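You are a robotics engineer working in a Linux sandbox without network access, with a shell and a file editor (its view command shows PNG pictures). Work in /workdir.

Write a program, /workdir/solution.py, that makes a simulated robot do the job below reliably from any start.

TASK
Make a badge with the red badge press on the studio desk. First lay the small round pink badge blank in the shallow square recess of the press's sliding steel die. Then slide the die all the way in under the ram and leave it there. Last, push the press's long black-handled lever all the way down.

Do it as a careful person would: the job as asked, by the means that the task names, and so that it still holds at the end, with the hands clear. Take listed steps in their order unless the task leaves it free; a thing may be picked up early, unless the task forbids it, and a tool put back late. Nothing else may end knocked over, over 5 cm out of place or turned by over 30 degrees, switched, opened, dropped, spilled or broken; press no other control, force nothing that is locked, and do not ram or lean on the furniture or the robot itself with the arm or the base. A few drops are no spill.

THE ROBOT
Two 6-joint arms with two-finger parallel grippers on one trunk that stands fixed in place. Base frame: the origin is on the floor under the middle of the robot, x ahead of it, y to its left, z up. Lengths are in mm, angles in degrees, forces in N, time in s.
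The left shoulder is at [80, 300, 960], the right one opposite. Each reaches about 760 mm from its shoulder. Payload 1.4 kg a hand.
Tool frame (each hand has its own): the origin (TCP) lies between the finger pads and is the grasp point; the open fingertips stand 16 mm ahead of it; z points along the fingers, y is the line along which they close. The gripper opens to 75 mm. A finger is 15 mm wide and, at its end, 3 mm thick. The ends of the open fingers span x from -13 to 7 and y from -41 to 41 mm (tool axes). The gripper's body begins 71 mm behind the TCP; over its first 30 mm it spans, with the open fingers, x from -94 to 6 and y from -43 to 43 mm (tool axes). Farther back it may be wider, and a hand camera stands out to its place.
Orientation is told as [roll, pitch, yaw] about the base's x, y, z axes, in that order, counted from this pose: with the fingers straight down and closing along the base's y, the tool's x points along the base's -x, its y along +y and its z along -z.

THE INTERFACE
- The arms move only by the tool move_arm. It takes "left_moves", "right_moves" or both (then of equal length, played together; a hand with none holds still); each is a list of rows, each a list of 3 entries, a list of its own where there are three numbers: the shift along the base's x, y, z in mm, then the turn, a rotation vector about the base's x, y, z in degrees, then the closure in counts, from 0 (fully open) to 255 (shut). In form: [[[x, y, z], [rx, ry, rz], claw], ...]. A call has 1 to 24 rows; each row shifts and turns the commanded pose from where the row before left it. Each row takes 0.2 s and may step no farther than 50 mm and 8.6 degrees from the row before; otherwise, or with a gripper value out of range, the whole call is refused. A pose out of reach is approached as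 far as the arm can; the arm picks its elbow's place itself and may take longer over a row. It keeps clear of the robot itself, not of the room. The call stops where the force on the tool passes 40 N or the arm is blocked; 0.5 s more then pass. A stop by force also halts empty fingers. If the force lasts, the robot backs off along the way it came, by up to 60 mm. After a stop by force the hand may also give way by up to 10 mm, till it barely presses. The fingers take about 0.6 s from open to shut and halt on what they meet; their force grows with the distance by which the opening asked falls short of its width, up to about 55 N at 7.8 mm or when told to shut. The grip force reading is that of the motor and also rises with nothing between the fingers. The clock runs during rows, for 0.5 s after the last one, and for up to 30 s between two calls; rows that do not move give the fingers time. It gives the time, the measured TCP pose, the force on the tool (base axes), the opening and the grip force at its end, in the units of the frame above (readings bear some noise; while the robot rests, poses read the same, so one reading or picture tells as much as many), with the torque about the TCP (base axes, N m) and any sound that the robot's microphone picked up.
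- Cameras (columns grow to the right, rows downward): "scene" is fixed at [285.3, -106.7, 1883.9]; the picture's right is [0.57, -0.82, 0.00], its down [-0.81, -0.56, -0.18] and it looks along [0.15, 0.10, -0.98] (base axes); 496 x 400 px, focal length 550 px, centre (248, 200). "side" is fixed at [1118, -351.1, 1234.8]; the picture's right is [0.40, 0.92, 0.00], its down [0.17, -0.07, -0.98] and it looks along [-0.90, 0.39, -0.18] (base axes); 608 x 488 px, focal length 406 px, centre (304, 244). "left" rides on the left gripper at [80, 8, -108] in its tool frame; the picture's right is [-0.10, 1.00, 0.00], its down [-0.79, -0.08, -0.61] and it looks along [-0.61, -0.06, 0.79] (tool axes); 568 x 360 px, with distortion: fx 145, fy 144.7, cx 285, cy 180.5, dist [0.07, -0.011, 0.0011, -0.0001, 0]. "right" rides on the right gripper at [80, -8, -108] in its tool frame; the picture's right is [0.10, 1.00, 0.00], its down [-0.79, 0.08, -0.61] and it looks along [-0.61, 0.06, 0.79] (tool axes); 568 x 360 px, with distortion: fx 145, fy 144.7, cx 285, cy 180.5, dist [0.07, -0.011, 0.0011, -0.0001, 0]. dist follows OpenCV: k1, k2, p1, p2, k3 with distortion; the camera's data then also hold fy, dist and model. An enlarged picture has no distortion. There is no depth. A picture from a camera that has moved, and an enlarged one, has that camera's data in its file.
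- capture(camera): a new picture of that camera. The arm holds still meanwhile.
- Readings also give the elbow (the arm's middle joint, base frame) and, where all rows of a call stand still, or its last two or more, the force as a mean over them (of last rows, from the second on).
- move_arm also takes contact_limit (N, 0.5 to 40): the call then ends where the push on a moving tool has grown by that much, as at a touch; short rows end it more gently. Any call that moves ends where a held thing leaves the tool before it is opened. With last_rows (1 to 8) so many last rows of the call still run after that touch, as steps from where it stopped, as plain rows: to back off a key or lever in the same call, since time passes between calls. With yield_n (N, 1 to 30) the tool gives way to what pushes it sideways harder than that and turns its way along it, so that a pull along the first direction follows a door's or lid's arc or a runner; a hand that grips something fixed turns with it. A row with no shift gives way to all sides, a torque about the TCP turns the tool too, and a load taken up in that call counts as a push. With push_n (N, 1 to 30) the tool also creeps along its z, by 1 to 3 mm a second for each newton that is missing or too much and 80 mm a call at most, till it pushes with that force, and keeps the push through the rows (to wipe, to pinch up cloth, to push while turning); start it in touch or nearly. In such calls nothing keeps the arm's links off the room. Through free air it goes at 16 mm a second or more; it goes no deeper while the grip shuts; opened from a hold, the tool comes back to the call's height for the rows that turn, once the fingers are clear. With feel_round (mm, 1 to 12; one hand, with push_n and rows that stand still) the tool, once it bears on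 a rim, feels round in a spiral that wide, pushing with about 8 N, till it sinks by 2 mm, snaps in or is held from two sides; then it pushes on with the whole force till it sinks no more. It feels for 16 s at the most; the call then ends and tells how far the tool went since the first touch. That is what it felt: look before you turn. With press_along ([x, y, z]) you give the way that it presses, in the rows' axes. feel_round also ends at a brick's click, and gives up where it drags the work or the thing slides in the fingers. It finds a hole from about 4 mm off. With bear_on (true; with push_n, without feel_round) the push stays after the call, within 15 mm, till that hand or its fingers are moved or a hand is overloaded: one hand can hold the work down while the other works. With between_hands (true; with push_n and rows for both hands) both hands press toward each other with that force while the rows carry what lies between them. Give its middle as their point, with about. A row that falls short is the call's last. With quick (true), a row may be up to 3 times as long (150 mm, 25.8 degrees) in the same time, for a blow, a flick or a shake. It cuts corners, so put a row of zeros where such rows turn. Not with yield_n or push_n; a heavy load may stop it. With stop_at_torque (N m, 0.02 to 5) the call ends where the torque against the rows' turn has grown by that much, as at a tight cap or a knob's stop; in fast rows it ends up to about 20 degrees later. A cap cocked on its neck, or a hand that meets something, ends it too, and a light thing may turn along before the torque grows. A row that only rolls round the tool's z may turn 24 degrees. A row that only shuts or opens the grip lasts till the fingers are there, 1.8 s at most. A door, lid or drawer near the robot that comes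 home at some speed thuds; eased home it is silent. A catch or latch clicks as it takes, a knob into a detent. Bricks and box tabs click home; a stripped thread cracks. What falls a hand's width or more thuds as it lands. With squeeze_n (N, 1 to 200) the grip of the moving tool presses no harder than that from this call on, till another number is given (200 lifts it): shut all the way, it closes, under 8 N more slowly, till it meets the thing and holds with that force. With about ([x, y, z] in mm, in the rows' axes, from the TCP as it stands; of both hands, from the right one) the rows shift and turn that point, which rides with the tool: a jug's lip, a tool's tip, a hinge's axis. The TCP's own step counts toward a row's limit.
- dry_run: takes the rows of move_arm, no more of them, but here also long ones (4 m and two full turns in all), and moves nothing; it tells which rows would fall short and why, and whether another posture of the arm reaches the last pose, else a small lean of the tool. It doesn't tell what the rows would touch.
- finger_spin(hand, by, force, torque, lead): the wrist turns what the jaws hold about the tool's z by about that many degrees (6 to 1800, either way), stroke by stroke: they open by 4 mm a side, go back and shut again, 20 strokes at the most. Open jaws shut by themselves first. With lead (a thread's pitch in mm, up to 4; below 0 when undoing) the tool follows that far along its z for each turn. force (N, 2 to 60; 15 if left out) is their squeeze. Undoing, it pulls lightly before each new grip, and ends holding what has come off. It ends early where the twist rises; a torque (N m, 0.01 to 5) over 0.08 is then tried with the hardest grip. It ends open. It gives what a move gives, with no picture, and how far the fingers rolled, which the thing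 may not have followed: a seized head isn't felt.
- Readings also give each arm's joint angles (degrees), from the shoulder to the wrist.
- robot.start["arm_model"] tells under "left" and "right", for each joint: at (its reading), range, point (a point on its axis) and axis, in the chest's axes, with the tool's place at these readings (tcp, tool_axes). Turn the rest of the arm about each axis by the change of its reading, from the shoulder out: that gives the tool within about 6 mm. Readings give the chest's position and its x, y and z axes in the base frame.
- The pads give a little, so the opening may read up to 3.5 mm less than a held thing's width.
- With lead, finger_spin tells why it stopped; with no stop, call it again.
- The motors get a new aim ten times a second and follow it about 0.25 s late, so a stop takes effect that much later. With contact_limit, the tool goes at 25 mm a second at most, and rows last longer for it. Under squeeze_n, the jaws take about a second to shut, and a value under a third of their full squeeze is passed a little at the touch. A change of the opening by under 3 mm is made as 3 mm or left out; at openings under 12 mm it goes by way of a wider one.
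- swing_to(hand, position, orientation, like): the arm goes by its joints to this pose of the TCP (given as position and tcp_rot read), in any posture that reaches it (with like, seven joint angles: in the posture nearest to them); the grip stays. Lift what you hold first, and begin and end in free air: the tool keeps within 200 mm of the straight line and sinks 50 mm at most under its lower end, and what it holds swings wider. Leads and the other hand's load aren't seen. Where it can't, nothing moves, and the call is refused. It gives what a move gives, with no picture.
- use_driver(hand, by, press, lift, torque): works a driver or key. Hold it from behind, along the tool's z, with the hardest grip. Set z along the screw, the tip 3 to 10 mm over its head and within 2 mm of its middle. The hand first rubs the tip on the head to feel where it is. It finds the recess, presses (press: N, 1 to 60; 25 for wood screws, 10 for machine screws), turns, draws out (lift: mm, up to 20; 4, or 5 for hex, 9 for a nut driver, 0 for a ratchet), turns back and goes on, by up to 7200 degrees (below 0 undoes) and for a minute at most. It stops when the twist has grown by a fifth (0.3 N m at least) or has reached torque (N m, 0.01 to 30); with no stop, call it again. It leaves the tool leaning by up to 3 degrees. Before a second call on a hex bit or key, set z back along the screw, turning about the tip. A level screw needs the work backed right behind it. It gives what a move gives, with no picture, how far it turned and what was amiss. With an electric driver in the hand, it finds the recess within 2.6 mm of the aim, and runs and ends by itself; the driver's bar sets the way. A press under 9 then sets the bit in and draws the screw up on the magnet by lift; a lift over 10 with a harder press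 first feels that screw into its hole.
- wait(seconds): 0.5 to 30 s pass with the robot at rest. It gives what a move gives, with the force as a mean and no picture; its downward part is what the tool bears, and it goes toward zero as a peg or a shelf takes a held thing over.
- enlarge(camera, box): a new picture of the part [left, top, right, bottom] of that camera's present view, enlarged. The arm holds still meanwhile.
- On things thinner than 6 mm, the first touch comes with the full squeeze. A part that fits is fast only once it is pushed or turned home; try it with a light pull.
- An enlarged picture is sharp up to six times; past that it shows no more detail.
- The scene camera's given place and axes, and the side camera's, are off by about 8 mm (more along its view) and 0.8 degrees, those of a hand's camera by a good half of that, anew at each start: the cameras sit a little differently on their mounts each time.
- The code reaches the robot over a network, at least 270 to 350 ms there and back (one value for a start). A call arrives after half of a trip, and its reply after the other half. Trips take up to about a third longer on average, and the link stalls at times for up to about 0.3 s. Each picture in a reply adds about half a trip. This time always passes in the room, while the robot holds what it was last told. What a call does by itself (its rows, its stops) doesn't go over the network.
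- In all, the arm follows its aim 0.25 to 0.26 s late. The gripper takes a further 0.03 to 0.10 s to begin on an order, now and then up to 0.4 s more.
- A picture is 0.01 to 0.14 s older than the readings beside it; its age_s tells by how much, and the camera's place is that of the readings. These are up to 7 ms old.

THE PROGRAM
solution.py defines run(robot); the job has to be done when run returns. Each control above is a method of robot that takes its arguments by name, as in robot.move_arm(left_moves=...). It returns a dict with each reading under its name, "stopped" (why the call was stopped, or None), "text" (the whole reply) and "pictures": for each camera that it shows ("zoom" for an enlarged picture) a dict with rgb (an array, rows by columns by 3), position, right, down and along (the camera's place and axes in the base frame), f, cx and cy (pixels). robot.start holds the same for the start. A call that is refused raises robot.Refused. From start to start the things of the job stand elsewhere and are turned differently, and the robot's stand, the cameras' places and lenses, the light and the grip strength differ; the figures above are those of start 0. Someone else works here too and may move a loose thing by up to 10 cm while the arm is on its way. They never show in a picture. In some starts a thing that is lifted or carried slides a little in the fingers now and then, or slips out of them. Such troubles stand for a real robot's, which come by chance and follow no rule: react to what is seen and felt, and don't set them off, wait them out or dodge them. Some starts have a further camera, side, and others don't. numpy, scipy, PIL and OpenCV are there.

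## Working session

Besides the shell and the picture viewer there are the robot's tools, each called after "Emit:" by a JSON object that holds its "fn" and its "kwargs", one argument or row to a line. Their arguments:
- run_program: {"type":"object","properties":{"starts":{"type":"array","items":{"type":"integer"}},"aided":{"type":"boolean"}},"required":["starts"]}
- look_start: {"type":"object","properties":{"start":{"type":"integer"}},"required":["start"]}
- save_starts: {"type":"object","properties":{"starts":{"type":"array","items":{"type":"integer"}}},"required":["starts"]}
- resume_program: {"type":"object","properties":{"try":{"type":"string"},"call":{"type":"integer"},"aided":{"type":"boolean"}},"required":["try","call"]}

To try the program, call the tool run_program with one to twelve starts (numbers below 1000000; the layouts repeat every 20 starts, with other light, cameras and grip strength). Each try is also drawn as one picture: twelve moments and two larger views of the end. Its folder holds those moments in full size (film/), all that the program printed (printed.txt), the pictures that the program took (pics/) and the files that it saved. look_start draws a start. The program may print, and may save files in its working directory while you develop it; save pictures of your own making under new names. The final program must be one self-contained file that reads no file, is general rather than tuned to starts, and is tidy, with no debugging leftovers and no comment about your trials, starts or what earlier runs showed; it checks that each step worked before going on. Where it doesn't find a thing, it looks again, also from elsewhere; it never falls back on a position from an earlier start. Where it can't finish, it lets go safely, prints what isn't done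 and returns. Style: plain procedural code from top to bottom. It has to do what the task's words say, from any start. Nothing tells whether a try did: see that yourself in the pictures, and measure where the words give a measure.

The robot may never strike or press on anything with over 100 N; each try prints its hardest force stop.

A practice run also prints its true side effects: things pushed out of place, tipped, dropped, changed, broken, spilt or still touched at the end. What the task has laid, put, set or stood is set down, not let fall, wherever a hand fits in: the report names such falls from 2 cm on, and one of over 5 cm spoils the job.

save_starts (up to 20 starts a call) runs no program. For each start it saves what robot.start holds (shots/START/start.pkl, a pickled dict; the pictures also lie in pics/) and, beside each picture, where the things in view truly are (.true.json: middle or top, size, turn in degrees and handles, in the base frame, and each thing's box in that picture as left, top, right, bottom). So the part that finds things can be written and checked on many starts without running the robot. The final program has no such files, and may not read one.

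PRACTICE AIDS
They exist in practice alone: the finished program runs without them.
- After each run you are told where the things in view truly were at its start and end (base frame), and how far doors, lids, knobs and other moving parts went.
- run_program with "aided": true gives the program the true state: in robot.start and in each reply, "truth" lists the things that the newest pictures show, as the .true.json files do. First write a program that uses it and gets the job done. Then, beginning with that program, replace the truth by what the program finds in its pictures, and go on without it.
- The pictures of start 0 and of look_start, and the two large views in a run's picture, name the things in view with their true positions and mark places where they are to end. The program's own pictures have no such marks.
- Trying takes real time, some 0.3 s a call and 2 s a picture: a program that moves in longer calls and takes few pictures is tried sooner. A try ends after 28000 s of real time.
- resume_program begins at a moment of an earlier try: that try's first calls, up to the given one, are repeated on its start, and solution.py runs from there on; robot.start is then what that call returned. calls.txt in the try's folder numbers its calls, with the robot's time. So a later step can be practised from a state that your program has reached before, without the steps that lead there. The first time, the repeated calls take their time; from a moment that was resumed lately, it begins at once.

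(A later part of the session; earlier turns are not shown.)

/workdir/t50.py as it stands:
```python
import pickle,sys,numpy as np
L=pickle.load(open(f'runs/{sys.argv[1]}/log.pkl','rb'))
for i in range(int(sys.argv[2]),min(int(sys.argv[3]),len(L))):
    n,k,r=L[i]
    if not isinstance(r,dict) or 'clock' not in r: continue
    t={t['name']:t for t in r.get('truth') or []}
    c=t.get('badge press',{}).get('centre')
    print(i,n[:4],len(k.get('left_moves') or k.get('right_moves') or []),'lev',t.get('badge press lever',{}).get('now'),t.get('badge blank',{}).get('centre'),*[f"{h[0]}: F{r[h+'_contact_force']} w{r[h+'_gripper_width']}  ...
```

Emit:
{"fn": "run_program", "kwargs": {
  "starts": [402,415,417,418,404,400],
  "aided": true
}}

```text
start 402: the program ran to its end; ended at 179 s after 111 calls; force stops 0; side effects: none; picture: runs/060_start402/film.png
truly, at the start (base frame, mm): badge blank middle [405.0, 434.0, 747.0], turned 153.0 degrees; badge press die cup top [360.0, 300.0, 782.0], turned -90.0 degrees; badge press die middle [355.0, 300.0, 774.0], slid to 0.0 (shut 0.0, open 115.0); badge press lever middle [439.0, 300.0, 1084.0], turned to -0.0 degrees (shut 0.0, open 55.0); plectrum middle [290.0, 161.0, 746.0], turned -90.0 degrees; badge press ram middle [475.0, 300.0, 845.0], slid to 0.0 (shut 0.0, open 29.0); badge press middle [440.0, 300.0, 840.0], turned -90.0 degrees; keyboard pitch wheel middle [521.0, 492.0, 804.0], turned to -0.0 degrees (shut -40.0, open 40.0); keyboard modulation wheel middle [542.0, 492.0, 804.0], turned to -0.0 degrees (shut -40.0, open 40.0); c two key middle [570.0, 488.0, 798.0], slid to -0.0 (shut 0.0, open 9.0); d two key middle [595.0, 481.0, 798.0], slid to -0.0 (shut 0.0, open 9.0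); c sharp two key middle [584.0, 519.0, 804.0], slid to -0.0 (shut 0.0, open 9.0); e two key middle [620.0, 488.0, 798.0], slid to -0.0 (shut 0.0, open 9.0); d sharp two key middle [607.0, 519.0, 804.0], slid to -0.0 (shut 0.0, open 9.0); f two key middle [641.0, 488.0, 798.0], slid to -0.0 (shut 0.0, open 9.0); g two key middle [666.0, 481.0, 798.0], slid to -0.0 (shut 0.0, open 9.0)
truly, at the end (base frame, mm): badge blank middle [25550.0, -57500.0, -99998.0], turned 94.0 degrees; badge press die cup top [475.0, 300.0, 782.0], turned -90.0 degrees; badge press die middle [470.0, 300.0, 774.0], slid to 115.0 (shut 0.0, open 115.0); badge press lever middle [439.0, 300.0, 1084.0], turned to -0.0 degrees (shut 0.0, open 55.0); badge press ram middle [475.0, 300.0, 845.0], slid to 0.0 (shut 0.0, open 29.0); plectrum middle [290.0, 161.0, 746.0], turned -90.0 degrees; badge press middle [440.0, 300.0, 840.0], turned -90.0 degrees; keyboard pitch wheel middle [521.0, 492.0, 804.0], turned to -0.0 degrees (shut -40.0, open 40.0); keyboard modulation wheel middle [542.0, 492.0, 804.0], turned to -0.0 degrees (shut -40.0, open 40.0); c two key middle [570.0, 488.0, 798.0], slid to -0.0 (shut 0.0, open 9.0); d two key middle [595.0, 481.0, 798.0], slid to -0.0 (shut 0.0, open 9.0); near monitor speaker middle [317.0, 762.0, 960.0], turned 31.0 degrees; c sharp two key middle [584.0, 519.0, 804.0], slid to -0.0 (shut 0.0, open 9.0)
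truly, parts that move: badge press die slides from 0 (shut) to 115 (open) mm: 0 at the start, 0 to 115 on the way, 115 at the end; badge press lever turns from 0 (shut) to 55 (open) degrees: -0 at the start, -0 to 51.3 on the way, -0 at the end; badge press ram slides from 0 (shut) to 29 (open) mm: 0 at the start, 0 to 27 on the way, 0 at the end; keyboard pitch wheel turns from -40 (shut) to 40 (open) degrees: -0 at the start, -0 to -0 on the way, -0 at the end; keyboard modulation wheel turns from -40 (shut) to 40 (open) degrees: -0 at the start, -0 to -0 on the way, -0 at the end; c two key slides from 0 (shut) to 9 (open) mm: -0 at the start, -0 to -0 on the way, -0 at the end; d two key slides from 0 (shut) to 9 (open) mm: -0 at the start, -0 to -0 on the way, -0 at the end; c sharp two key slides from 0 (shut) to 9 (open) mm: -0 at the start, -0 to -0 on the way, -0 at the end
Done: the blank lies in the recess, the die is in and the lever has been all the way down.

start 415: the program ran to its end; ended at 205 s after 132 calls; force stops 0; side effects: none; picture: runs/060_start415/film.png
truly, at the start (base frame, mm): badge blank middle [623.0, 152.0, 747.0], turned -138.0 degrees; badge press die cup top [573.0, -78.0, 782.0], turned -135.0 degrees; badge press die middle [570.0, -75.0, 774.0], slid to 0.0 (shut 0.0, open 115.0); badge press lever middle [628.0, -133.0, 1084.0], turned to -0.0 degrees (shut 0.0, open 55.0); plectrum middle [425.0, -126.0, 746.0], turned -135.0 degrees; badge press ram middle [654.0, -159.0, 845.0], slid to 0.0 (shut 0.0, open 29.0); badge press middle [629.0, -134.0, 840.0], turned -135.0 degrees
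truly, at the end (base frame, mm): badge blank middle [-22486.0, -58761.0, -99998.0], turned 170.0 degrees; badge press die cup top [654.0, -159.0, 782.0], turned -135.0 degrees; badge press die middle [651.0, -156.0, 774.0], slid to 115.0 (shut 0.0, open 115.0); badge press lever middle [629.0, -133.0, 1084.0], turned to -0.0 degrees (shut 0.0, open 55.0); badge press ram middle [654.0, -159.0, 845.0], slid to 0.0 (shut 0.0, open 29.0); plectrum middle [425.0, -126.0, 746.0], turned -135.0 degrees; badge press middle [629.0, -134.0, 840.0], turned -135.0 degrees; keyboard pitch wheel middle [822.0, -56.0, 804.0], turned to -0.0 degrees (shut -40.0, open 40.0); keyboard modulation wheel middle [837.0, -71.0, 804.0], turned to -0.0 degrees (shut -40.0, open 40.0); c two key middle [855.0, -93.0, 798.0], slid to -0.0 (shut 0.0, open 9.0); d two key middle [867.0, -116.0, 798.0], slid to -0.0 (shut 0.0, open 9.0); c sharp two key middle [886.0, -81.0, 804.0], slid to -0.0 (shut 0.0, open 9.0); d sharp two key middle [902.0, -98.0, 804.0], slid to -0.0 (shut 0.0, open 9.0); e two key middle [890.0, -129.0, 798.0], slid to -0.0 (shut 0.0, open 9.0); near monitor speaker middle [870.0, 279.0, 960.0], turned -14.0 degrees
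truly, parts that move: badge press die slides from 0 (shut) to 115 (open) mm: 0 at the start, 0 to 115 on the way, 115 at the end; badge press lever turns from 0 (shut) to 55 (open) degrees: -0 at the start, -0 to 51.3 on the way, -0 at the end; badge press ram slides from 0 (shut) to 29 (open) mm: 0 at the start, 0 to 27 on the way, 0 at the end; keyboard pitch wheel turns from -40 (shut) to 40 (open) degrees: -0 at the start, -0 to -0 on the way, -0 at the end; keyboard modulation wheel turns from -40 (shut) to 40 (open) degrees: -0 at the start, -0 to -0 on the way, -0 at the end; c two key slides from 0 (shut) to 9 (open) mm: -0 at the start, -0 to -0 on the way, -0 at the end; d two key slides from 0 (shut) to 9 (open) mm: -0 at the start, -0 to -0 on the way, -0 at the end; c sharp two key slides from 0 (shut) to 9 (open) mm: -0 at the start, -0 to -0 on the way, -0 at the end
Done: the blank lies in the recess, the die is in and the lever has been all the way down.

start 417: the program ran to its end; ended at 185 s after 112 calls; force stops 0; side effects: none; picture: runs/060_start417/film.png
truly, at the start (base frame, mm): badge blank middle [605.0, 119.0, 747.0], turned -177.0 degrees; badge press die cup top [573.0, -78.0, 782.0], turned -135.0 degrees; badge press die middle [570.0, -75.0, 774.0], slid to 0.0 (shut 0.0, open 115.0); badge press lever middle [628.0, -133.0, 1084.0], turned to -0.0 degrees (shut 0.0, open 55.0); plectrum middle [425.0, -126.0, 746.0], turned -135.0 degrees; badge press ram middle [654.0, -159.0, 845.0], slid to 0.0 (shut 0.0, open 29.0); badge press middle [629.0, -134.0, 840.0], turned -135.0 degrees
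truly, at the end (base frame, mm): badge blank middle [-22486.0, -58761.0, -99998.0], turned 133.0 degrees; badge press die cup top [654.0, -159.0, 782.0], turned -135.0 degrees; badge press die middle [651.0, -156.0, 774.0], slid to 115.0 (shut 0.0, open 115.0); badge press lever middle [629.0, -133.0, 1084.0], turned to -0.0 degrees (shut 0.0, open 55.0); badge press ram middle [654.0, -159.0, 845.0], slid to 0.0 (shut 0.0, open 29.0); plectrum middle [425.0, -126.0, 746.0], turned -135.0 degrees; badge press middle [629.0, -134.0, 840.0], turned -135.0 degrees; keyboard pitch wheel middle [822.0, -56.0, 804.0], turned to -0.0 degrees (shut -40.0, open 40.0); keyboard modulation wheel middle [837.0, -71.0, 804.0], turned to -0.0 degrees (shut -40.0, open 40.0); c two key middle [855.0, -93.0, 798.0], slid to -0.0 (shut 0.0, open 9.0); d two key middle [867.0, -116.0, 798.0], slid to -0.0 (shut 0.0, open 9.0); c sharp two key middle [886.0, -81.0, 804.0], slid to -0.0 (shut 0.0, open 9.0); near monitor speaker middle [870.0, 279.0, 960.0], turned -14.0 degrees; d sharp two key middle [902.0, -98.0, 804.0], slid to -0.0 (shut 0.0, open 9.0); e two key middle [890.0, -129.0, 798.0], slid to -0.0 (shut 0.0, open 9.0)
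truly, parts that move: badge press die slides from 0 (shut) to 115 (open) mm: 0 at the start, 0 to 115 on the way, 115 at the end; badge press lever turns from 0 (shut) to 55 (open) degrees: -0 at the start, -0 to 51.3 on the way, -0 at the end; badge press ram slides from 0 (shut) to 29 (open) mm: 0 at the start, 0 to 27 on the way, 0 at the end; keyboard pitch wheel turns from -40 (shut) to 40 (open) degrees: -0 at the start, -0 to -0 on the way, -0 at the end; keyboard modulation wheel turns from -40 (shut) to 40 (open) degrees: -0 at the start, -0 to -0 on the way, -0 at the end; c two key slides from 0 (shut) to 9 (open) mm: -0 at the start, -0 to -0 on the way, -0 at the end; d two key slides from 0 (shut) to 9 (open) mm: -0 at the start, -0 to -0 on the way, -0 at the end; c sharp two key slides from 0 (shut) to 9 (open) mm: -0 at the start, -0 to -0 on the way, -0 at the end
Done: the blank lies in the recess, the die is in and the lever has been all the way down.

start 418: the program ran to its end; ended at 191 s after 124 calls; force stops 0; side effects: none; picture: runs/060_start418/film.png
truly, at the start (base frame, mm): badge blank middle [591.0, 123.0, 747.0], turned -124.0 degrees; badge press die cup top [573.0, -78.0, 782.0], turned -135.0 degrees; badge press die middle [570.0, -75.0, 774.0], slid to 0.0 (shut 0.0, open 115.0); badge press lever middle [628.0, -133.0, 1084.0], turned to -0.0 degrees (shut 0.0, open 55.0); plectrum middle [425.0, -126.0, 746.0], turned -135.0 degrees; badge press ram middle [654.0, -159.0, 845.0], slid to 0.0 (shut 0.0, open 29.0); badge press middle [629.0, -134.0, 840.0], turned -135.0 degrees
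truly, at the end (base frame, mm): badge blank middle [-22486.0, -58761.0, -99998.0], turned -169.0 degrees; badge press die cup top [654.0, -159.0, 782.0], turned -135.0 degrees; badge press die middle [651.0, -156.0, 774.0], slid to 115.0 (shut 0.0, open 115.0); badge press lever middle [629.0, -133.0, 1084.0], turned to -0.0 degrees (shut 0.0, open 55.0); badge press ram middle [654.0, -159.0, 845.0], slid to 0.0 (shut 0.0, open 29.0); plectrum middle [425.0, -126.0, 746.0], turned -135.0 degrees; badge press middle [629.0, -134.0, 840.0], turned -135.0 degrees; keyboard pitch wheel middle [822.0, -56.0, 804.0], turned to -0.0 degrees (shut -40.0, open 40.0); keyboard modulation wheel middle [837.0, -71.0, 804.0], turned to -0.0 degrees (shut -40.0, open 40.0); c two key middle [855.0, -93.0, 798.0], slid to -0.0 (shut 0.0, open 9.0); d two key middle [867.0, -116.0, 798.0], slid to -0.0 (shut 0.0, open 9.0); c sharp two key middle [886.0, -81.0, 804.0], slid to -0.0 (shut 0.0, open 9.0); near monitor speaker middle [870.0, 279.0, 960.0], turned -14.0 degrees; d sharp two key middle [902.0, -98.0, 804.0], slid to -0.0 (shut 0.0, open 9.0); e two key middle [890.0, -129.0, 798.0], slid to -0.0 (shut 0.0, open 9.0)
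truly, parts that move: badge press die slides from 0 (shut) to 115 (open) mm: 0 at the start, 0 to 115 on the way, 115 at the end; badge press lever turns from 0 (shut) to 55 (open) degrees: -0 at the start, -0 to 51.3 on the way, -0 at the end; badge press ram slides from 0 (shut) to 29 (open) mm: 0 at the start, 0 to 27 on the way, 0 at the end; keyboard pitch wheel turns from -40 (shut) to 40 (open) degrees: -0 at the start, -0 to -0 on the way, -0 at the end; keyboard modulation wheel turns from -40 (shut) to 40 (open) degrees: -0 at the start, -0 to -0 on the way, -0 at the end; c two key slides from 0 (shut) to 9 (open) mm: -0 at the start, -0 to -0 on the way, -0 at the end; d two key slides from 0 (shut) to 9 (open) mm: -0 at the start, -0 to -0 on the way, -0 at the end; c sharp two key slides from 0 (shut) to 9 (open) mm: -0 at the start, -0 to -0 on the way, -0 at the end
Done: the blank lies in the recess, the die is in and the lever has been all the way down.

start 404: the program ran to its end; ended at 178 s after 110 calls; force stops 0; side effects: none; picture: runs/060_start404/film.png
truly, at the start (base frame, mm): badge blank middle [513.0, 114.0, 747.0], turned -107.0 degrees; badge press die cup top [537.0, -113.0, 782.0], turned -135.0 degrees; badge press die middle [534.0, -110.0, 774.0], slid to 0.0 (shut 0.0, open 115.0); badge press lever middle [593.0, -169.0, 1084.0], turned to -0.0 degrees (shut 0.0, open 55.0); plectrum middle [389.0, -162.0, 746.0], turned -135.0 degrees; badge press ram middle [619.0, -194.0, 845.0], slid to 0.0 (shut 0.0, open 29.0); badge press middle [594.0, -170.0, 840.0], turned -135.0 degrees; near monitor speaker middle [834.0, 244.0, 960.0], turned -14.0 degrees
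truly, at the end (base frame, mm): badge blank middle [-22521.0, -58796.0, -99998.0], turned -149.0 degrees; badge press die cup top [619.0, -194.0, 782.0], turned -135.0 degrees; badge press die middle [615.0, -191.0, 774.0], slid to 115.0 (shut 0.0, open 115.0); badge press lever middle [593.0, -169.0, 1084.0], turned to -0.0 degrees (shut 0.0, open 55.0); badge press ram middle [619.0, -194.0, 845.0], slid to 0.0 (shut 0.0, open 29.0); plectrum middle [389.0, -162.0, 746.0], turned -135.0 degrees; badge press middle [594.0, -170.0, 840.0], turned -135.0 degrees; keyboard pitch wheel middle [787.0, -91.0, 804.0], turned to -0.0 degrees (shut -40.0, open 40.0); keyboard modulation wheel middle [802.0, -106.0, 804.0], turned to -0.0 degrees (shut -40.0, open 40.0); c two key middle [819.0, -129.0, 798.0], slid to -0.0 (shut 0.0, open 9.0); d two key middle [832.0, -152.0, 798.0], slid to -0.0 (shut 0.0, open 9.0); c sharp two key middle [850.0, -116.0, 804.0], slid to -0.0 (shut 0.0, open 9.0); near monitor speaker middle [834.0, 244.0, 960.0], turned -14.0 degrees; d sharp two key middle [867.0, -133.0, 804.0], slid to -0.0 (shut 0.0, open 9.0)
truly, parts that move: badge press die slides from 0 (shut) to 115 (open) mm: 0 at the start, 0 to 115 on the way, 115 at the end; badge press lever turns from 0 (shut) to 55 (open) degrees: -0 at the start, -0 to 51.3 on the way, -0 at the end; badge press ram slides from 0 (shut) to 29 (open) mm: 0 at the start, 0 to 27 on the way, 0 at the end; keyboard pitch wheel turns from -40 (shut) to 40 (open) degrees: -0 at the start, -0 to -0 on the way, -0 at the end; keyboard modulation wheel turns from -40 (shut) to 40 (open) degrees: -0 at the start, -0 to -0 on the way, -0 at the end; c two key slides from 0 (shut) to 9 (open) mm: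 -0 at the start, -0 to -0 on the way, -0 at the end; d two key slides from 0 (shut) to 9 (open) mm: -0 at the start, -0 to -0 on the way, -0 at the end; c sharp two key slides from 0 (shut) to 9 (open) mm: -0 at the start, -0 to -0 on the way, -0 at the end
Done: the blank lies in the recess, the die is in and the lever has been all the way down.

start 400: the program ran to its end; ended at 171 s after 104 calls; force stops 0; side effects: none; picture: runs/060_start400/film.png
truly, at the start (base frame, mm): badge blank middle [556.0, 42.0, 747.0], turned 167.0 degrees; badge press die cup top [502.0, -78.0, 782.0], turned -135.0 degrees; badge press die middle [499.0, -75.0, 774.0], slid to 0.0 (shut 0.0, open 115.0); badge press lever middle [558.0, -133.0, 1084.0], turned to -0.0 degrees (shut 0.0, open 55.0); plectrum middle [354.0, -126.0, 746.0], turned -135.0 degrees; badge press ram middle [583.0, -159.0, 845.0], slid to 0.0 (shut 0.0, open 29.0); badge press middle [559.0, -134.0, 840.0], turned -135.0 degrees; near monitor speaker middle [799.0, 279.0, 960.0], turned -14.0 degrees; speaker wedge middle [793.0, 254.0, 781.0], turned -14.0 degrees; space bar middle [768.0, -474.0, 764.0], slid to -0.0 (shut 0.0, open 2.0); keyboard pitch wheel middle [752.0, -56.0, 804.0], turned to -0.0 degrees (shut -40.0, open 40.0); keyboard modulation wheel middle [767.0, -71.0, 804.0], turned to -0.0 degrees (shut -40.0, open 40.0); c two key middle [784.0, -93.0, 798.0], slid to -0.0 (shut 0.0, open 9.0); d two key middle [796.0, -116.0, 798.0], slid to -0.0 (shut 0.0, open 9.0)
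truly, at the end (base frame, mm): badge blank middle [-22557.0, -58761.0, -99998.0], turned 129.0 degrees; badge press die cup top [583.0, -159.0, 782.0], turned -135.0 degrees; badge press die middle [580.0, -156.0, 774.0], slid to 115.0 (shut 0.0, open 115.0); badge press lever middle [558.0, -133.0, 1084.0], turned to -0.0 degrees (shut 0.0, open 55.0); badge press ram middle [583.0, -159.0, 845.0], slid to 0.0 (shut 0.0, open 29.0); plectrum middle [354.0, -126.0, 746.0], turned -135.0 degrees; badge press middle [559.0, -134.0, 840.0], turned -135.0 degrees; keyboard pitch wheel middle [752.0, -56.0, 804.0], turned to -0.0 degrees (shut -40.0, open 40.0); keyboard modulation wheel middle [767.0, -71.0, 804.0], turned to -0.0 degrees (shut -40.0, open 40.0); c two key middle [784.0, -93.0, 798.0], slid to -0.0 (shut 0.0, open 9.0); d two key middle [796.0, -116.0, 798.0], slid to -0.0 (shut 0.0, open 9.0); c sharp two key middle [815.0, -81.0, 804.0], slid to -0.0 (shut 0.0, open 9.0); near monitor speaker middle [799.0, 279.0, 960.0], turned -14.0 degrees
truly, parts that move: badge press die slides from 0 (shut) to 115 (open) mm: 0 at the start, 0 to 115 on the way, 115 at the end; badge press lever turns from 0 (shut) to 55 (open) degrees: -0 at the start, -0 to 51.3 on the way, -0 at the end; badge press ram slides from 0 (shut) to 29 (open) mm: 0 at the start, 0 to 27 on the way, 0 at the end; space bar slides from 0 (shut) to 2 (open) mm: -0 at the start, -0 to -0 on the way, -0 at the end; keyboard pitch wheel turns from -40 (shut) to 40 (open) degrees: -0 at the start, -0 to -0 on the way, -0 at the end; keyboard modulation wheel turns from -40 (shut) to 40 (open) degrees: -0 at the start, -0 to -0 on the way, -0 at the end; c two key slides from 0 (shut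) to 9 (open) mm: -0 at the start, -0 to -0 on the way, -0 at the end; d two key slides from 0 (shut) to 9 (open) mm: -0 at the start, -0 to -0 on the way, -0 at the end
Done: the blank lies in the recess, the die is in and the lever has been all the way down.
```

```bash
cd /workdir && cp act.py act_v8.py && cp see.py see_v8.py && for d in runs/060_start*; do echo == $d; grep -E 'grip|handle now|bear|down |!!|back' $d/out.txt | cut -c1-150 | sed 's/\(\.[0-9]\)[0-9]/\1/g'; done
```

```text
== runs/060_start400
#71 handle now [513.9 -135.2 1123.1] skew [1.4 0.6 0.5]
#74 grip right [-27.4 -25.1 369.5] 23.2 elbow 47.1
#77 handle now [569.6 -89.2 1118.4] skew [1.9 -0.4 -1.3]
#81 grip left [-17.8 36.0 375.6] 21.6 elbow 50.4
#92 bear 9.8 7.1 7.2 [-4.3 5.6 -4.7] [3.0 -6.2 -4.1] [21.6, 19.2]
#93 bear 12.8 10.7 13.0 [-5.0 5.9 -15.4] [2.2 -5.7 -15.3] [21.6, 19.2]
#94 bear 15.8 16.8 18.0 [-5.1 6.6 -17.0] [2.7 -5.8 -17.0] [21.6, 19.2]
#95 bear 18.8 17.9 21.0 [-5.2 6.9 -17.6] [2.3 -5.9 -17.8] [21.3, 19.2]
#96 bear 21.8 20.8 19.9 [-5.5 7.0 -18.5] [2.4 -5.9 -18.1] [21.3, 19.2]
#97 bear 24.8 21.4 20.4 [-6.0 7.0 -22.7] [2.3 -5.9 -18.1] [21.3, 19.2]
#98 bear 27.8 26.6 21.6 [-7.3 7.0 -25.7] [2.4 -5.9 -18.2] [21.3, 19.2]
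#98 down 6.8 True
#100 back [5.0 -1.0 -9.5]
#102 back [-1.4 3.2 -25.3]
== runs/060_start402
#77 handle now [403.5 263.6 1125.8] skew [0.6 -1.8 0.8]
#82 grip right [-29.1 -24.1 379.8] 23.6 elbow 48.7
#84 handle now [410.7 336.2 1133.0] skew [2.2 -1.9 0.2]
#87 grip left [-20.3 37.5 375.3] 21.7 elbow 125.6
#98 bear 9.6 9.3 4.3 [-7.5 -1.2 -4.4] [6.6 4.3 -10.5] [22.4, 19.8]
#99 bear 12.6 13.6 11.8 [-8.6 -1.0 -11.4] [6.0 4.7 -17.0] [22.4, 19.8]
#100 bear 15.6 16.4 17.0 [-9.1 -0.4 -13.0] [5.9 5.0 -19.9] [22.4, 19.8]
#101 bear 18.6 17.4 20.9 [-9.3 -0.2 -13.5] [6.0 5.0 -20.9] [22.4, 19.4]
#102 bear 21.6 16.9 19.9 [-9.4 -0.2 -13.5] [6.5 4.5 -23.5] [22.4, 19.4]
#103 bear 24.6 17.1 20.5 [-9.4 -0.2 -13.5] [7.5 4.1 -25.5] [22.4, 19.0]
#104 bear 27.6 17.6 20.3 [-9.4 -0.2 -13.5] [8.3 4.1 -26.0] [22.4, 18.6]
#105 bear 30.6 16.9 20.4 [-9.4 -0.2 -13.5] [8.1 4.1 -26.5] [22.4, 18.6]
#105 down 6.6 True
#107 back [-1.3 0.5 -10.7]
#109 back [-3.2 6.6 -31.0]
== runs/060_start404
#76 handle now [545.0 -180.3 1125.7] skew [-0.3 3.6 -2.6]
#79 grip right [-29.6 -25.7 369.5] 23.7 elbow 48.3
#82 handle now [594.5 -119.8 1131.3] skew [-0.6 -3.6 -0.8]
#87 grip left [-17.2 37.4 381.0] 22.1 elbow 46.8
#98 bear 9.6 4.9 8.8 [0.1 3.3 -6.5] [11.2 -9.4 -12.5] [23.0, 19.8]
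#99 bear 12.6 12.8 16.8 [0.1 3.5 -8.3] [11.3 -9.6 -15.2] [23.0, 19.8]
#100 bear 15.6 16.0 17.4 [0.2 3.9 -8.9] [10.8 -9.8 -16.8] [23.0, 19.8]
#101 bear 18.6 18.4 18.9 [0.0 4.0 -9.4] [10.8 -9.8 -16.9] [23.0, 19.8]
#102 bear 21.6 20.3 18.6 [0.0 4.1 -10.2] [10.9 -9.7 -17.0] [23.0, 19.8]
#103 bear 24.6 21.0 18.4 [-0.5 4.0 -13.9] [11.0 -9.7 -17.1] [23.0, 19.8]
#104 bear 27.6 26.0 18.7 [-1.3 4.2 -16.2] [11.0 -9.7 -17.1] [23.0, 19.8]
#104 down 6.6 True
#106 back [3.3 0.3 -3.6]
#108 back [-1.5 6.2 -24.8]
== runs/060_start415
#97 handle now [585.5 -138.5 1126.9] skew [0.4 0.8 0.2]
#103 grip right [-30.5 -23.5 370.1] 23.8 elbow 45.6
#106 handle now [633.9 -90.0 1127.4] skew [-2.4 1.3 0.8]
#109 grip left [-19.3 35.5 381.3] 21.7 elbow 48.3
#120 bear 8.6 5.7 6.1 [-2.5 4.3 -2.3] [4.4 -9.1 -13.9] [22.8, 19.2]
#121 bear 11.6 12.4 14.6 [-2.9 4.9 -7.8] [4.5 -9.2 -19.8] [22.8, 19.2]
#122 bear 14.6 15.0 17.9 [-2.9 5.5 -9.0] [4.7 -9.6 -21.3] [22.8, 19.2]
#123 bear 17.6 18.5 20.5 [-3.0 5.6 -9.7] [4.7 -9.6 -22.3] [22.8, 19.2]
#124 bear 20.6 21.4 18.6 [-3.3 6.0 -10.4] [4.8 -9.5 -22.5] [22.8, 19.2]
#125 bear 23.6 24.2 20.2 [-3.8 6.3 -12.6] [4.9 -9.6 -22.6] [22.8, 19.2]
#126 bear 26.6 24.9 20.8 [-3.9 6.4 -16.4] [4.9 -9.5 -22.6] [22.8, 19.2]
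#126 down 5.6 True
#128 back [-0.0 -0.4 -13.2]
#130 back [-8.8 13.4 -36.2]
== runs/060_start417
#77 handle now [585.6 -130.6 1125.3] skew [-1.9 -1.7 0.8]
#82 grip right [-27.4 -25.0 374.3] 24.2 elbow 48.0
#85 handle now [632.3 -85.3 1127.9] skew [-3.6 3.5 2.7]
#88 grip left [-19.3 36.1 382.9] 22.1 elbow 47.8
#99 bear 8.4 5.1 8.8 [-2.4 5.2 -3.7] [6.5 -9.6 -7.5] [22.6, 20.2]
#100 bear 11.4 12.1 11.8 [-2.8 5.9 -9.7] [6.2 -9.5 -14.5] [22.6, 19.9]
#101 bear 14.4 16.2 17.5 [-3.2 6.9 -11.1] [6.3 -9.7 -16.0] [22.6, 19.9]
#102 bear 17.4 16.8 19.4 [-3.4 7.7 -11.9] [6.2 -9.9 -16.8] [22.6, 19.9]
#103 bear 20.4 19.7 20.5 [-3.7 7.7 -12.8] [6.3 -9.9 -16.9] [22.6, 19.9]
#104 bear 23.4 22.4 20.9 [-3.8 8.7 -14.0] [6.4 -9.9 -17.0] [22.6, 19.9]
#105 bear 26.4 22.6 20.2 [-4.1 8.5 -15.8] [6.4 -9.8 -17.0] [22.6, 19.9]
#106 bear 29.4 24.3 20.6 [-4.5 8.4 -16.2] [6.4 -9.9 -17.0] [22.6, 19.9]
#106 down 5.4 True
#108 back [-0.4 0.9 -11.8]
#110 back [-7.3 10.7 -39.2]
== runs/060_start418
#88 handle now [584.6 -137.4 1121.3] skew [1.8 3.6 -2.9]
#93 grip right [-27.9 -23.2 375.4] 24.4 elbow 50.2
#96 handle now [641.1 -84.4 1123.0] skew [-3.4 3.0 -0.0]
#100 grip left [-17.2 37.8 381.6] 21.6 elbow 46.8
#111 bear 9.2 6.5 9.0 [6.3 -5.3 20.9] [3.7 -9.1 -15.9] [23.1, 19.0]
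#112 bear 12.2 11.4 15.3 [6.2 -5.4 19.9] [3.4 -9.4 -17.6] [23.1, 19.0]
#113 bear 15.2 15.6 18.0 [5.9 -5.2 19.1] [3.5 -9.5 -18.7] [23.1, 19.0]
#114 bear 18.2 17.2 16.6 [5.6 -5.5 18.3] [3.4 -9.4 -19.3] [23.1, 19.0]
#115 bear 21.2 21.4 18.9 [5.5 -5.6 17.5] [3.5 -9.4 -19.5] [23.1, 19.0]
#116 bear 24.2 21.4 16.8 [5.1 -5.4 12.4] [3.5 -9.4 -19.6] [23.1, 19.0]
#117 bear 27.2 24.5 16.8 [4.7 -5.6 11.1] [3.5 -9.4 -19.7] [23.1, 19.0]
#118 bear 30.2 24.9 19.0 [4.5 -5.7 10.6] [3.5 -9.4 -19.6] [23.1, 19.0]
#118 down 6.2 True
#120 back [3.4 -1.1 -12.0]
#122 back [-9.4 8.0 -2.7]
```

View /workdir/runs/060_start402/film.png

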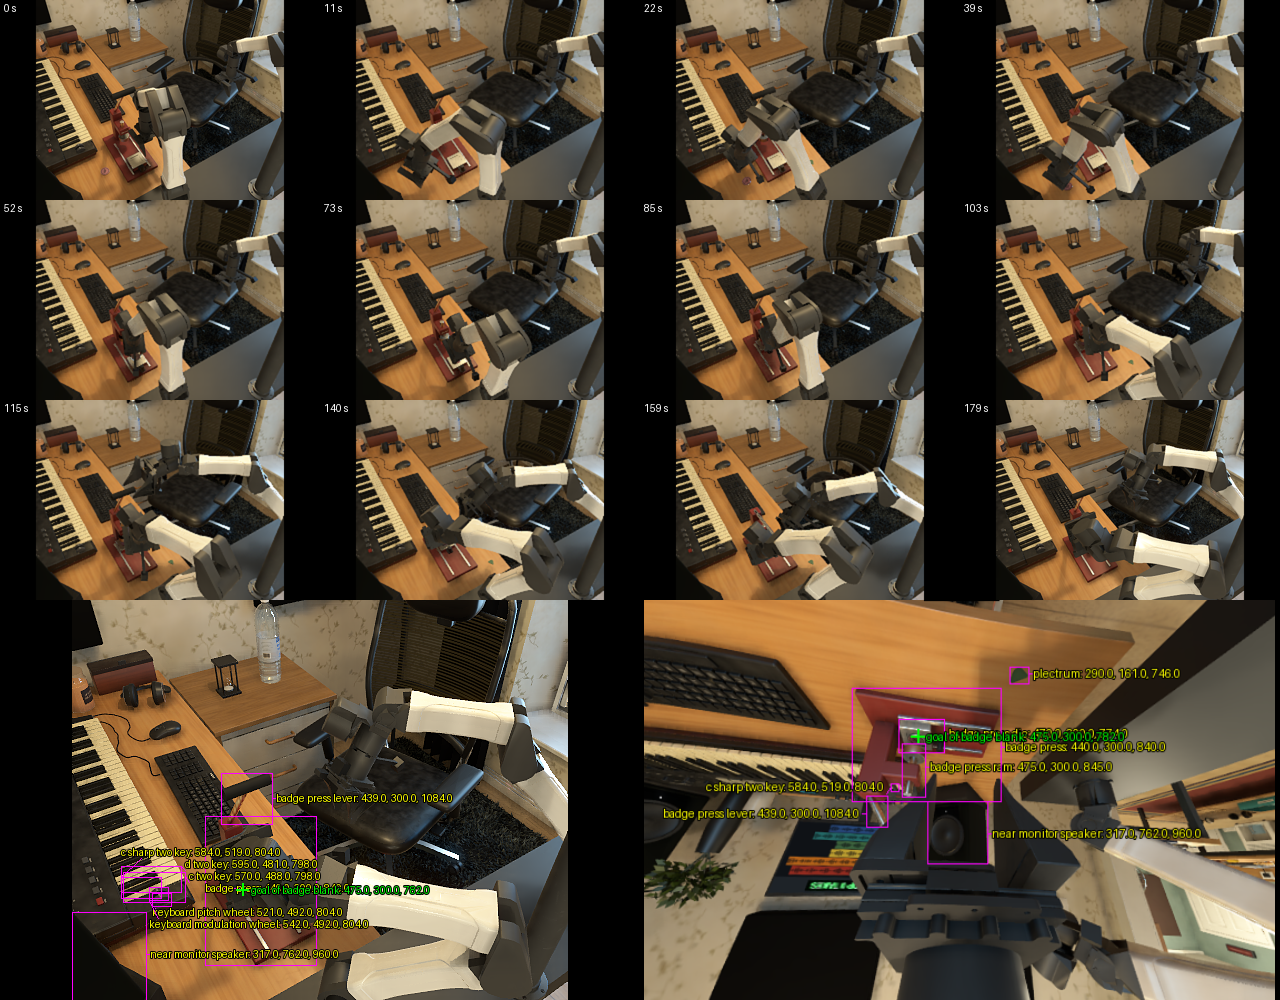

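```bash
cd /workdir && python3 t50.py 060_start418 88 122 | sed 's/\[654.0, -160.0, 784.0\]//' | cut -c1-150; grep station runs/060_start418/out.txt | tail -9 | cut -c1-150
```

```text
89 move 7 lev -0.0  l: F[3.3, -3.2, 0.5] w69.4 g0.0 z954.8 r: F[-4.1, -0.1, -5.0] w69.9 g0.1 z1142.9 
90 move 1 lev -0.0  l: F[5.1, -2.7, 1.4] w69.4 g0.1 z954.8 r: F[-1.7, -0.7, -0.6] w69.9 g0.2 z1158.4 
91 move 7 lev -0.0  l: F[4.4, -1.8, 1.0] w69.4 g0.1 z954.7 r: F[-1.6, -1.6, -0.9] w69.9 g0.1 z1115.5 
92 move 1 lev -0.0  l: F[2.9, -2.7, 0.9] w69.4 g0.1 z954.7 r: F[-4.4, -1.1, -0.4] w69.9 g0.0 z1117.1 
93 move 1 lev 0.0  l: F[3.6, -2.0, 1.6] w69.4 g0.0 z954.5 r: F[-5.4, -0.2, 0.3] w24.4 g22.9 z1117.5 
94 move 19 lev -0.0  l: F[-9.7, 4.5, -3.1] w69.4 g0.0 z1131.8 r: F[-3.8, -0.6, 0.4] w24.4 g23.5 z1117.6 
95 move 1 lev -0.0  l: F[-9.0, 3.4, -2.7] w69.4 g0.0 z1131.9 r: F[-4.2, -1.5, 0.5] w24.4 g23.5 z1117.9 
97 move 1 lev -0.0  l: F[0.1, 0.2, 1.9] w69.4 g0.0 z1127.1 r: F[-4.0, -1.2, 0.2] w24.4 g22.8 z1117.9 
98 move 5 lev -0.0  l: F[-12.9, 6.0, -3.0] w69.4 g0.0 z1119.6 r: F[-3.4, -1.4, -0.7] w24.4 g23.0 z1117.9 
99 move 1 lev -0.0  l: F[-9.0, 5.6, -1.6] w69.4 g0.1 z1123.0 r: F[-4.0, -2.3, -0.4] w24.4 g22.5 z1117.9 
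100 move 1 lev -0.0  l: F[1.0, -0.1, 0.4] w21.6 g23.4 z1125.5 r: F[-3.4, -1.4, 0.1] w24.4 g22.5 z1117.9 
101 move 3 lev 4.0  l: F[3.2, -2.0, -0.4] w21.3 g22.0 z1112.8 r: F[-0.2, -2.0, 0.3] w23.9 g20.8 z1108.2 
102 move 2 lev 10.2  l: F[8.2, -4.6, 3.0] w21.1 g20.4 z1092.5 r: F[-3.4, -3.1, 2.0] w23.9 g19.9 z1091.5 
103 move 2 lev 16.5  l: F[7.6, -3.0, 4.9] w20.8 g23.2 z1070.0 r: F[-4.0, -3.8, 3.0] w23.9 g20.1 z1073.8 
104 move 2 lev 24.0  l: F[8.8, -4.1, 7.3] w20.3 g21.4 z1041.7 r: F[3.6, -1.0, 8.7] w23.9 g20.4 z1052.4 
105 move 2 lev 29.0  l: F[1.7, -0.9, 3.6] w20.3 g21.0 z1021.7 r: F[-12.6, -6.2, 0.5] w23.7 g23.5 z1037.8 
106 move 2 lev 36.4  l: F[-5.8, 1.9, 0.3] w20.0 g19.1 z990.0 r: F[-0.8, -2.9, 7.3] w23.7 g23.4 z1013.4 
107 move 2 lev 40.9  l: F[-0.4, 0.5, 2.9] w19.8 g22.6 z971.1 r: F[-1.0, -3.6, 8.8] w23.7 g22.8 z997.2 
108 move 2 lev 45.5  l: F[-7.0, 2.9, 0.6] w19.8 g21.4 z950.6 r: F[-10.6, -6.0, 6.6] w23.7 g22.4 z980.6 
109 move 2 lev 49.9  l: F[-9.4, 5.5, 1.2] w19.5 g20.9 z930.8 r: F[-7.2, -6.8, 11.2] w23.7 g22.5 z964.5 
110 move 3 lev 49.9  l: F[-5.1, 1.4, 2.8] w19.0 g60.2 z930.8 r: F[-10.4, -7.7, 10.4] w23.1 g58.9 z964.3 
111 move 7 lev 51.1  l: F[-6.4, 6.7, 9.7] w19.0 g59.6 z923.8 r: F[-8.0, -5.0, 6.7] w23.1 g58.2 z960.2 
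112 move 6 lev 51.2  l: F[-0.4, 4.8, 15.6] w19.0 g59.9 z922.1 r: F[-5.7, -5.8, 11.5] w23.1 g57.8 z959.2 
113 move 6 lev 51.2  l: F[-1.3, 5.8, 18.4] w19.0 g59.6 z921.0 r: F[-2.6, -7.7, 15.4] w23.1 g57.7 z958.4 
114 move 5 lev 51.3  l: F[-6.4, 8.4, 17.4] w19.0 g59.5 z920.4 r: F[-7.7, -9.7, 17.2] w23.1 g58.1 z957.6 
115 move 5 lev 51.3  l: F[-4.3, 7.5, 19.5] w19.0 g60.1 z920.2 r: F[-3.0, -10.2, 21.2] w23.1 g58.0 z956.8 
116 move 5 lev 51.3  l: F[-8.3, 9.1, 17.7] w19.0 g59.6 z920.1 r: F[-6.5, -12.7, 21.2] w23.1 g57.8 z951.7 
117 move 4 lev 51.3  l: F[-8.0, 9.2, 17.7] w19.0 g60.2 z920.0 r: F[-4.1, -10.7, 24.3] w23.1 g58.3 z950.4 
118 move 4 lev 51.3  l: F[-1.7, 6.7, 19.5] w19.0 g60.1 z920.1 r: F[-4.5, -12.9, 24.6] w23.1 g58.4 z949.9 
119 move 24 lev 28.0  l: F[8.9, -6.5, -0.7] w19.0 g24.2 z1023.5 r: F[0.5, -1.9, 2.5] w23.7 g26.1 z1043.7 
120 move 15 lev 5.3  l: F[4.7, -1.7, 2.3] w19.0 g24.7 z1110.8 r: F[-4.8, 0.2, -1.1] w23.7 g26.5 z1112.6 
121 move 1 lev 1.9  l: F[2.6, -0.4, 1.4] w69.9 g0.0 z1113.2 r: F[-3.6, -2.3, 1.2] w23.7 g26.8 z1120.3 
#101 station force 2.00 behind 9.27 [5.95 -1.42 7.66] [7.08 -3.06 6.42]
#102 station force 3.11 behind 7.70 [4.77 -0.68 7.44] [6.78 -3.29 3.40]
#103 station force 4.04 behind 5.65 [3.92 0.22 7.73] [6.71 -2.85 -0.70]
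#104 station force 4.71 behind -0.48 [1.16 1.68 5.35] [4.56 -2.20 -9.24]
#105 station force 4.66 behind 2.97 [3.22 0.08 11.22] [4.51 -2.95 -8.32]
#106 station force 5.01 behind -3.97 [1.96 0.25 7.70] [2.80 -2.71 -18.15]
#107 station force 4.54 behind 0.70 [3.81 -2.05 13.16] [3.73 -6.10 -14.73]
#108 station force 4.62 behind 4.45 [5.41 -4.19 18.79] [4.74 -7.55 -12.35]
#109 station force 5.15 behind 8.74 [6.42 -5.33 25.26] [4.80 -8.63 -8.92]
```

```bash
cd /workdir && ls runs/060_start418/film; python3 - <<'E'
from PIL import Image
import glob
fs=sorted(glob.glob('/workdir/runs/060_start418/film/*'))
print(fs)
E
```

```text
00_0s.png
01_13s.png
02_26s.png
03_43s.png
04_55s.png
05_79s.png
06_90s.png
07_108s.png
08_122s.png
09_145s.png
10_164s.png
11_191s.png
['/workdir/runs/060_start418/film/00_0s.png', '/workdir/runs/060_start418/film/01_13s.png', '/workdir/runs/060_start418/film/02_26s.png', '/workdir/runs/060_start418/film/03_43s.png', '/workdir/runs/060_start418/film/04_55s.png', '/workdir/runs/060_start418/film/05_79s.png', '/workdir/runs/060_start418/film/06_90s.png', '/workdir/runs/060_start418/film/07_108s.png', '/workdir/runs/060_start418/film/08_122s.png', '/workdir/runs/060_start418/film/09_145s.png', '/workdir/runs/060_start418/film/10_164s.png', '/workdir/runs/060_start418/film/11_191s.png']
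```

```bash
cd /workdir && sed -n '/^def look_at_press/,/^def survey/p' act.py; for d in runs/060_start* runs/058_start*; do echo == $d; awk '/handle was/{f=1} f&&/press span/{print} /handle now/{f=0}' $d/out.txt | cut -c1-150 | sed 's/\(\.[0-9]\)[0-9]\([] ]\)/\1\2/g' | head -6; done
```

```text
def look_at_press(robot, arm, press, rough=False, blank=None):
    """Measures the press, and with it the arm's skew, with the hand's camera. Returns whether the model fitted."""
    frame = press['frame']
    target = place(frame, [(-70 if rough else -95) + press['slide'] * .4, 0, 30])
    picture, eye = hand_picture(robot, arm, target, 125 if rough else 82)
    if blank is not None:
        cover(picture, eye, [circle(blank, UP, 23., np.arange(12) * np.pi / 6)], 6)
    for span in (0, 10 if rough else 6) if press['surveyed'] else (10,):
        seen, slide, share = fit_press(picture, eye, frame, press['slide'], (24, 16, 12, 8, 5, 5, 3, 2), span)
        note('press', 'span', span, 'share', share, 'slide', slide, 'shift', local(frame, place(seen, [-80, 0, 40])) - [-80, 0, 40], 'turn', twist(seen[1] @ frame[1].T))
        if share > (.62 if span else .7) and length(twist(seen[1] @ frame[1].T)) < 14:
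            press['frame'] = straighten(arm, seen[1] @ frame[1].T, seen[0]), frame[1]
            press['slide'], press['surveyed'] = slide, True
            return True
    return False


def survey(robot, arm, press):
== runs/060_start400
#71 press span 0 share 0.9 slide 115.5 shift [-11.7 2.2 3.5] turn [1.4 0.6 0.5]
#77 press span 0 share 0.8 slide 115.1 shift [-6.1 11.0 -4.5] turn [2.0 -0.2 0.9]
== runs/060_start402
#77 press span 0 share 0.9 slide 115.1 shift [-7.1 2.6 -2.0] turn [0.6 -1.8 0.8]
#84 press span 0 share 0.8 slide 115.4 shift [-7.0 11.9 2.7] turn [1.6 0.4 0.2]
== runs/060_start404
#76 press span 0 share 0.8 slide 115.4 shift [-4.0 -8.7 -13.9] turn [-0.3 3.6 -2.6]
#82 press span 0 share 0.7 slide 115.5 shift [-7.9 15.4 -0.4] turn [0.6 -1.4 1.1]
#82 press span 10 share 0.7 slide 115.5 shift [-7.9 15.4 -0.4] turn [0.6 -1.4 1.1]
== runs/060_start415
#97 press span 0 share 0.8 slide 115.4 shift [-2.9 2.5 -1.2] turn [0.4 0.8 0.2]
#106 press span 0 share 0.4 slide 115.4 shift [-1.7 10.9 -0.7] turn [0.4 -1.2 -1.1]
#106 press span 10 share 0.4 slide 115.4 shift [-1.7 10.9 -0.7] turn [0.4 -1.2 -1.1]
== runs/060_start417
#77 press span 0 share 0.7 slide 115.5 shift [4.4 6.2 -3.5] turn [-1.9 -1.7 0.8]
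#85 press span 0 share 0.4 slide 114.6 shift [3.1 1.8 2.1] turn [-0.4 -0.0 -3.6]
#85 press span 10 share 0.4 slide 114.6 shift [3.1 1.8 2.1] turn [-0.4 -0.0 -3.6]
== runs/060_start418
#88 press span 0 share 0.7 slide 115.5 shift [-1.7 -4.0 -5.8] turn [1.8 3.6 -2.9]
#96 press span 0 share 0.8 slide 115.2 shift [11.4 8.5 -0.2] turn [-0.5 -1.4 -2.5]
== runs/058_start300
#85 press span 0 share 0.8 slide 115.4 shift [-13.9 -5.1 10.4] turn [1.4 -0.0 1.2]
#91 press span 0 share 0.8 slide 115.4 shift [-0.7 7.1 -4.6] turn [0.8 -0.4 0.0]
#118 press span 0 share 0.7 slide 115.4 shift [-9.7 -9.4 6.3] turn [0.0 -0.0 0.4]
#125 press span 0 share 0.7 slide 114.9 shift [-2.1 0.6 -4.0] turn [0.1 0.0 0.5]
#150 press span 0 share 0.7 slide 115.3 shift [-8.9 -9.4 6.5] turn [0.0 0.0 0.1]
#156 press span 0 share 0.8 slide 115.1 shift [-2.2 0.3 -4.2] turn [0.0 0.0 0.0]
== runs/058_start311
#80 press span 0 share 0.9 slide 115.4 shift [-13.9 2.2 -0.0] turn [-2.0 -0.8 3.9]
#88 press span 0 share 0.3 slide 114.4 shift [8.6 -0.5 -1.9] turn [-0.1 0.5 0.9]
#88 press span 10 share 0.3 slide 114.4 shift [8.6 -0.5 -1.9] turn [-0.1 0.5 0.9]
#112 press span 0 share 0.9 slide 115.3 shift [-6.7 6.1 3.5] turn [-0.1 -0.0 -0.0]
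#119 press span 0 share 0.3 slide 114.2 shift [9.0 -0.0 -2.4] turn [-0.2 0.5 0.8]
#119 press span 10 share 0.3 slide 114.2 shift [9.0 -0.0 -2.4] turn [-0.2 0.5 0.8]
== runs/058_start322
#68 press span 0 share 0.8 slide 115.2 shift [1.9 19.8 -1.5] turn [1.2 -1.7 -0.3]
#76 press span 0 share 0.9 slide 115.2 shift [-11.7 8.8 3.6] turn [1.1 1.1 -0.2]
#101 press span 0 share 0.8 slide 115.3 shift [-1.4 13.8 -5.0] turn [0.0 -0.1 -0.3]
#111 press span 0 share 0.9 slide 115.1 shift [-5.2 2.6 3.7] turn [0.2 0.0 0.0]
#138 press span 0 share 0.8 slide 115.2 shift [-3.1 13.7 -4.9] turn [-0.0 0.0 0.0]
#147 press span 0 share 0.9 slide 114.9 shift [-4.3 1.1 4.4] turn [-0.0 0.0 -0.0]
```

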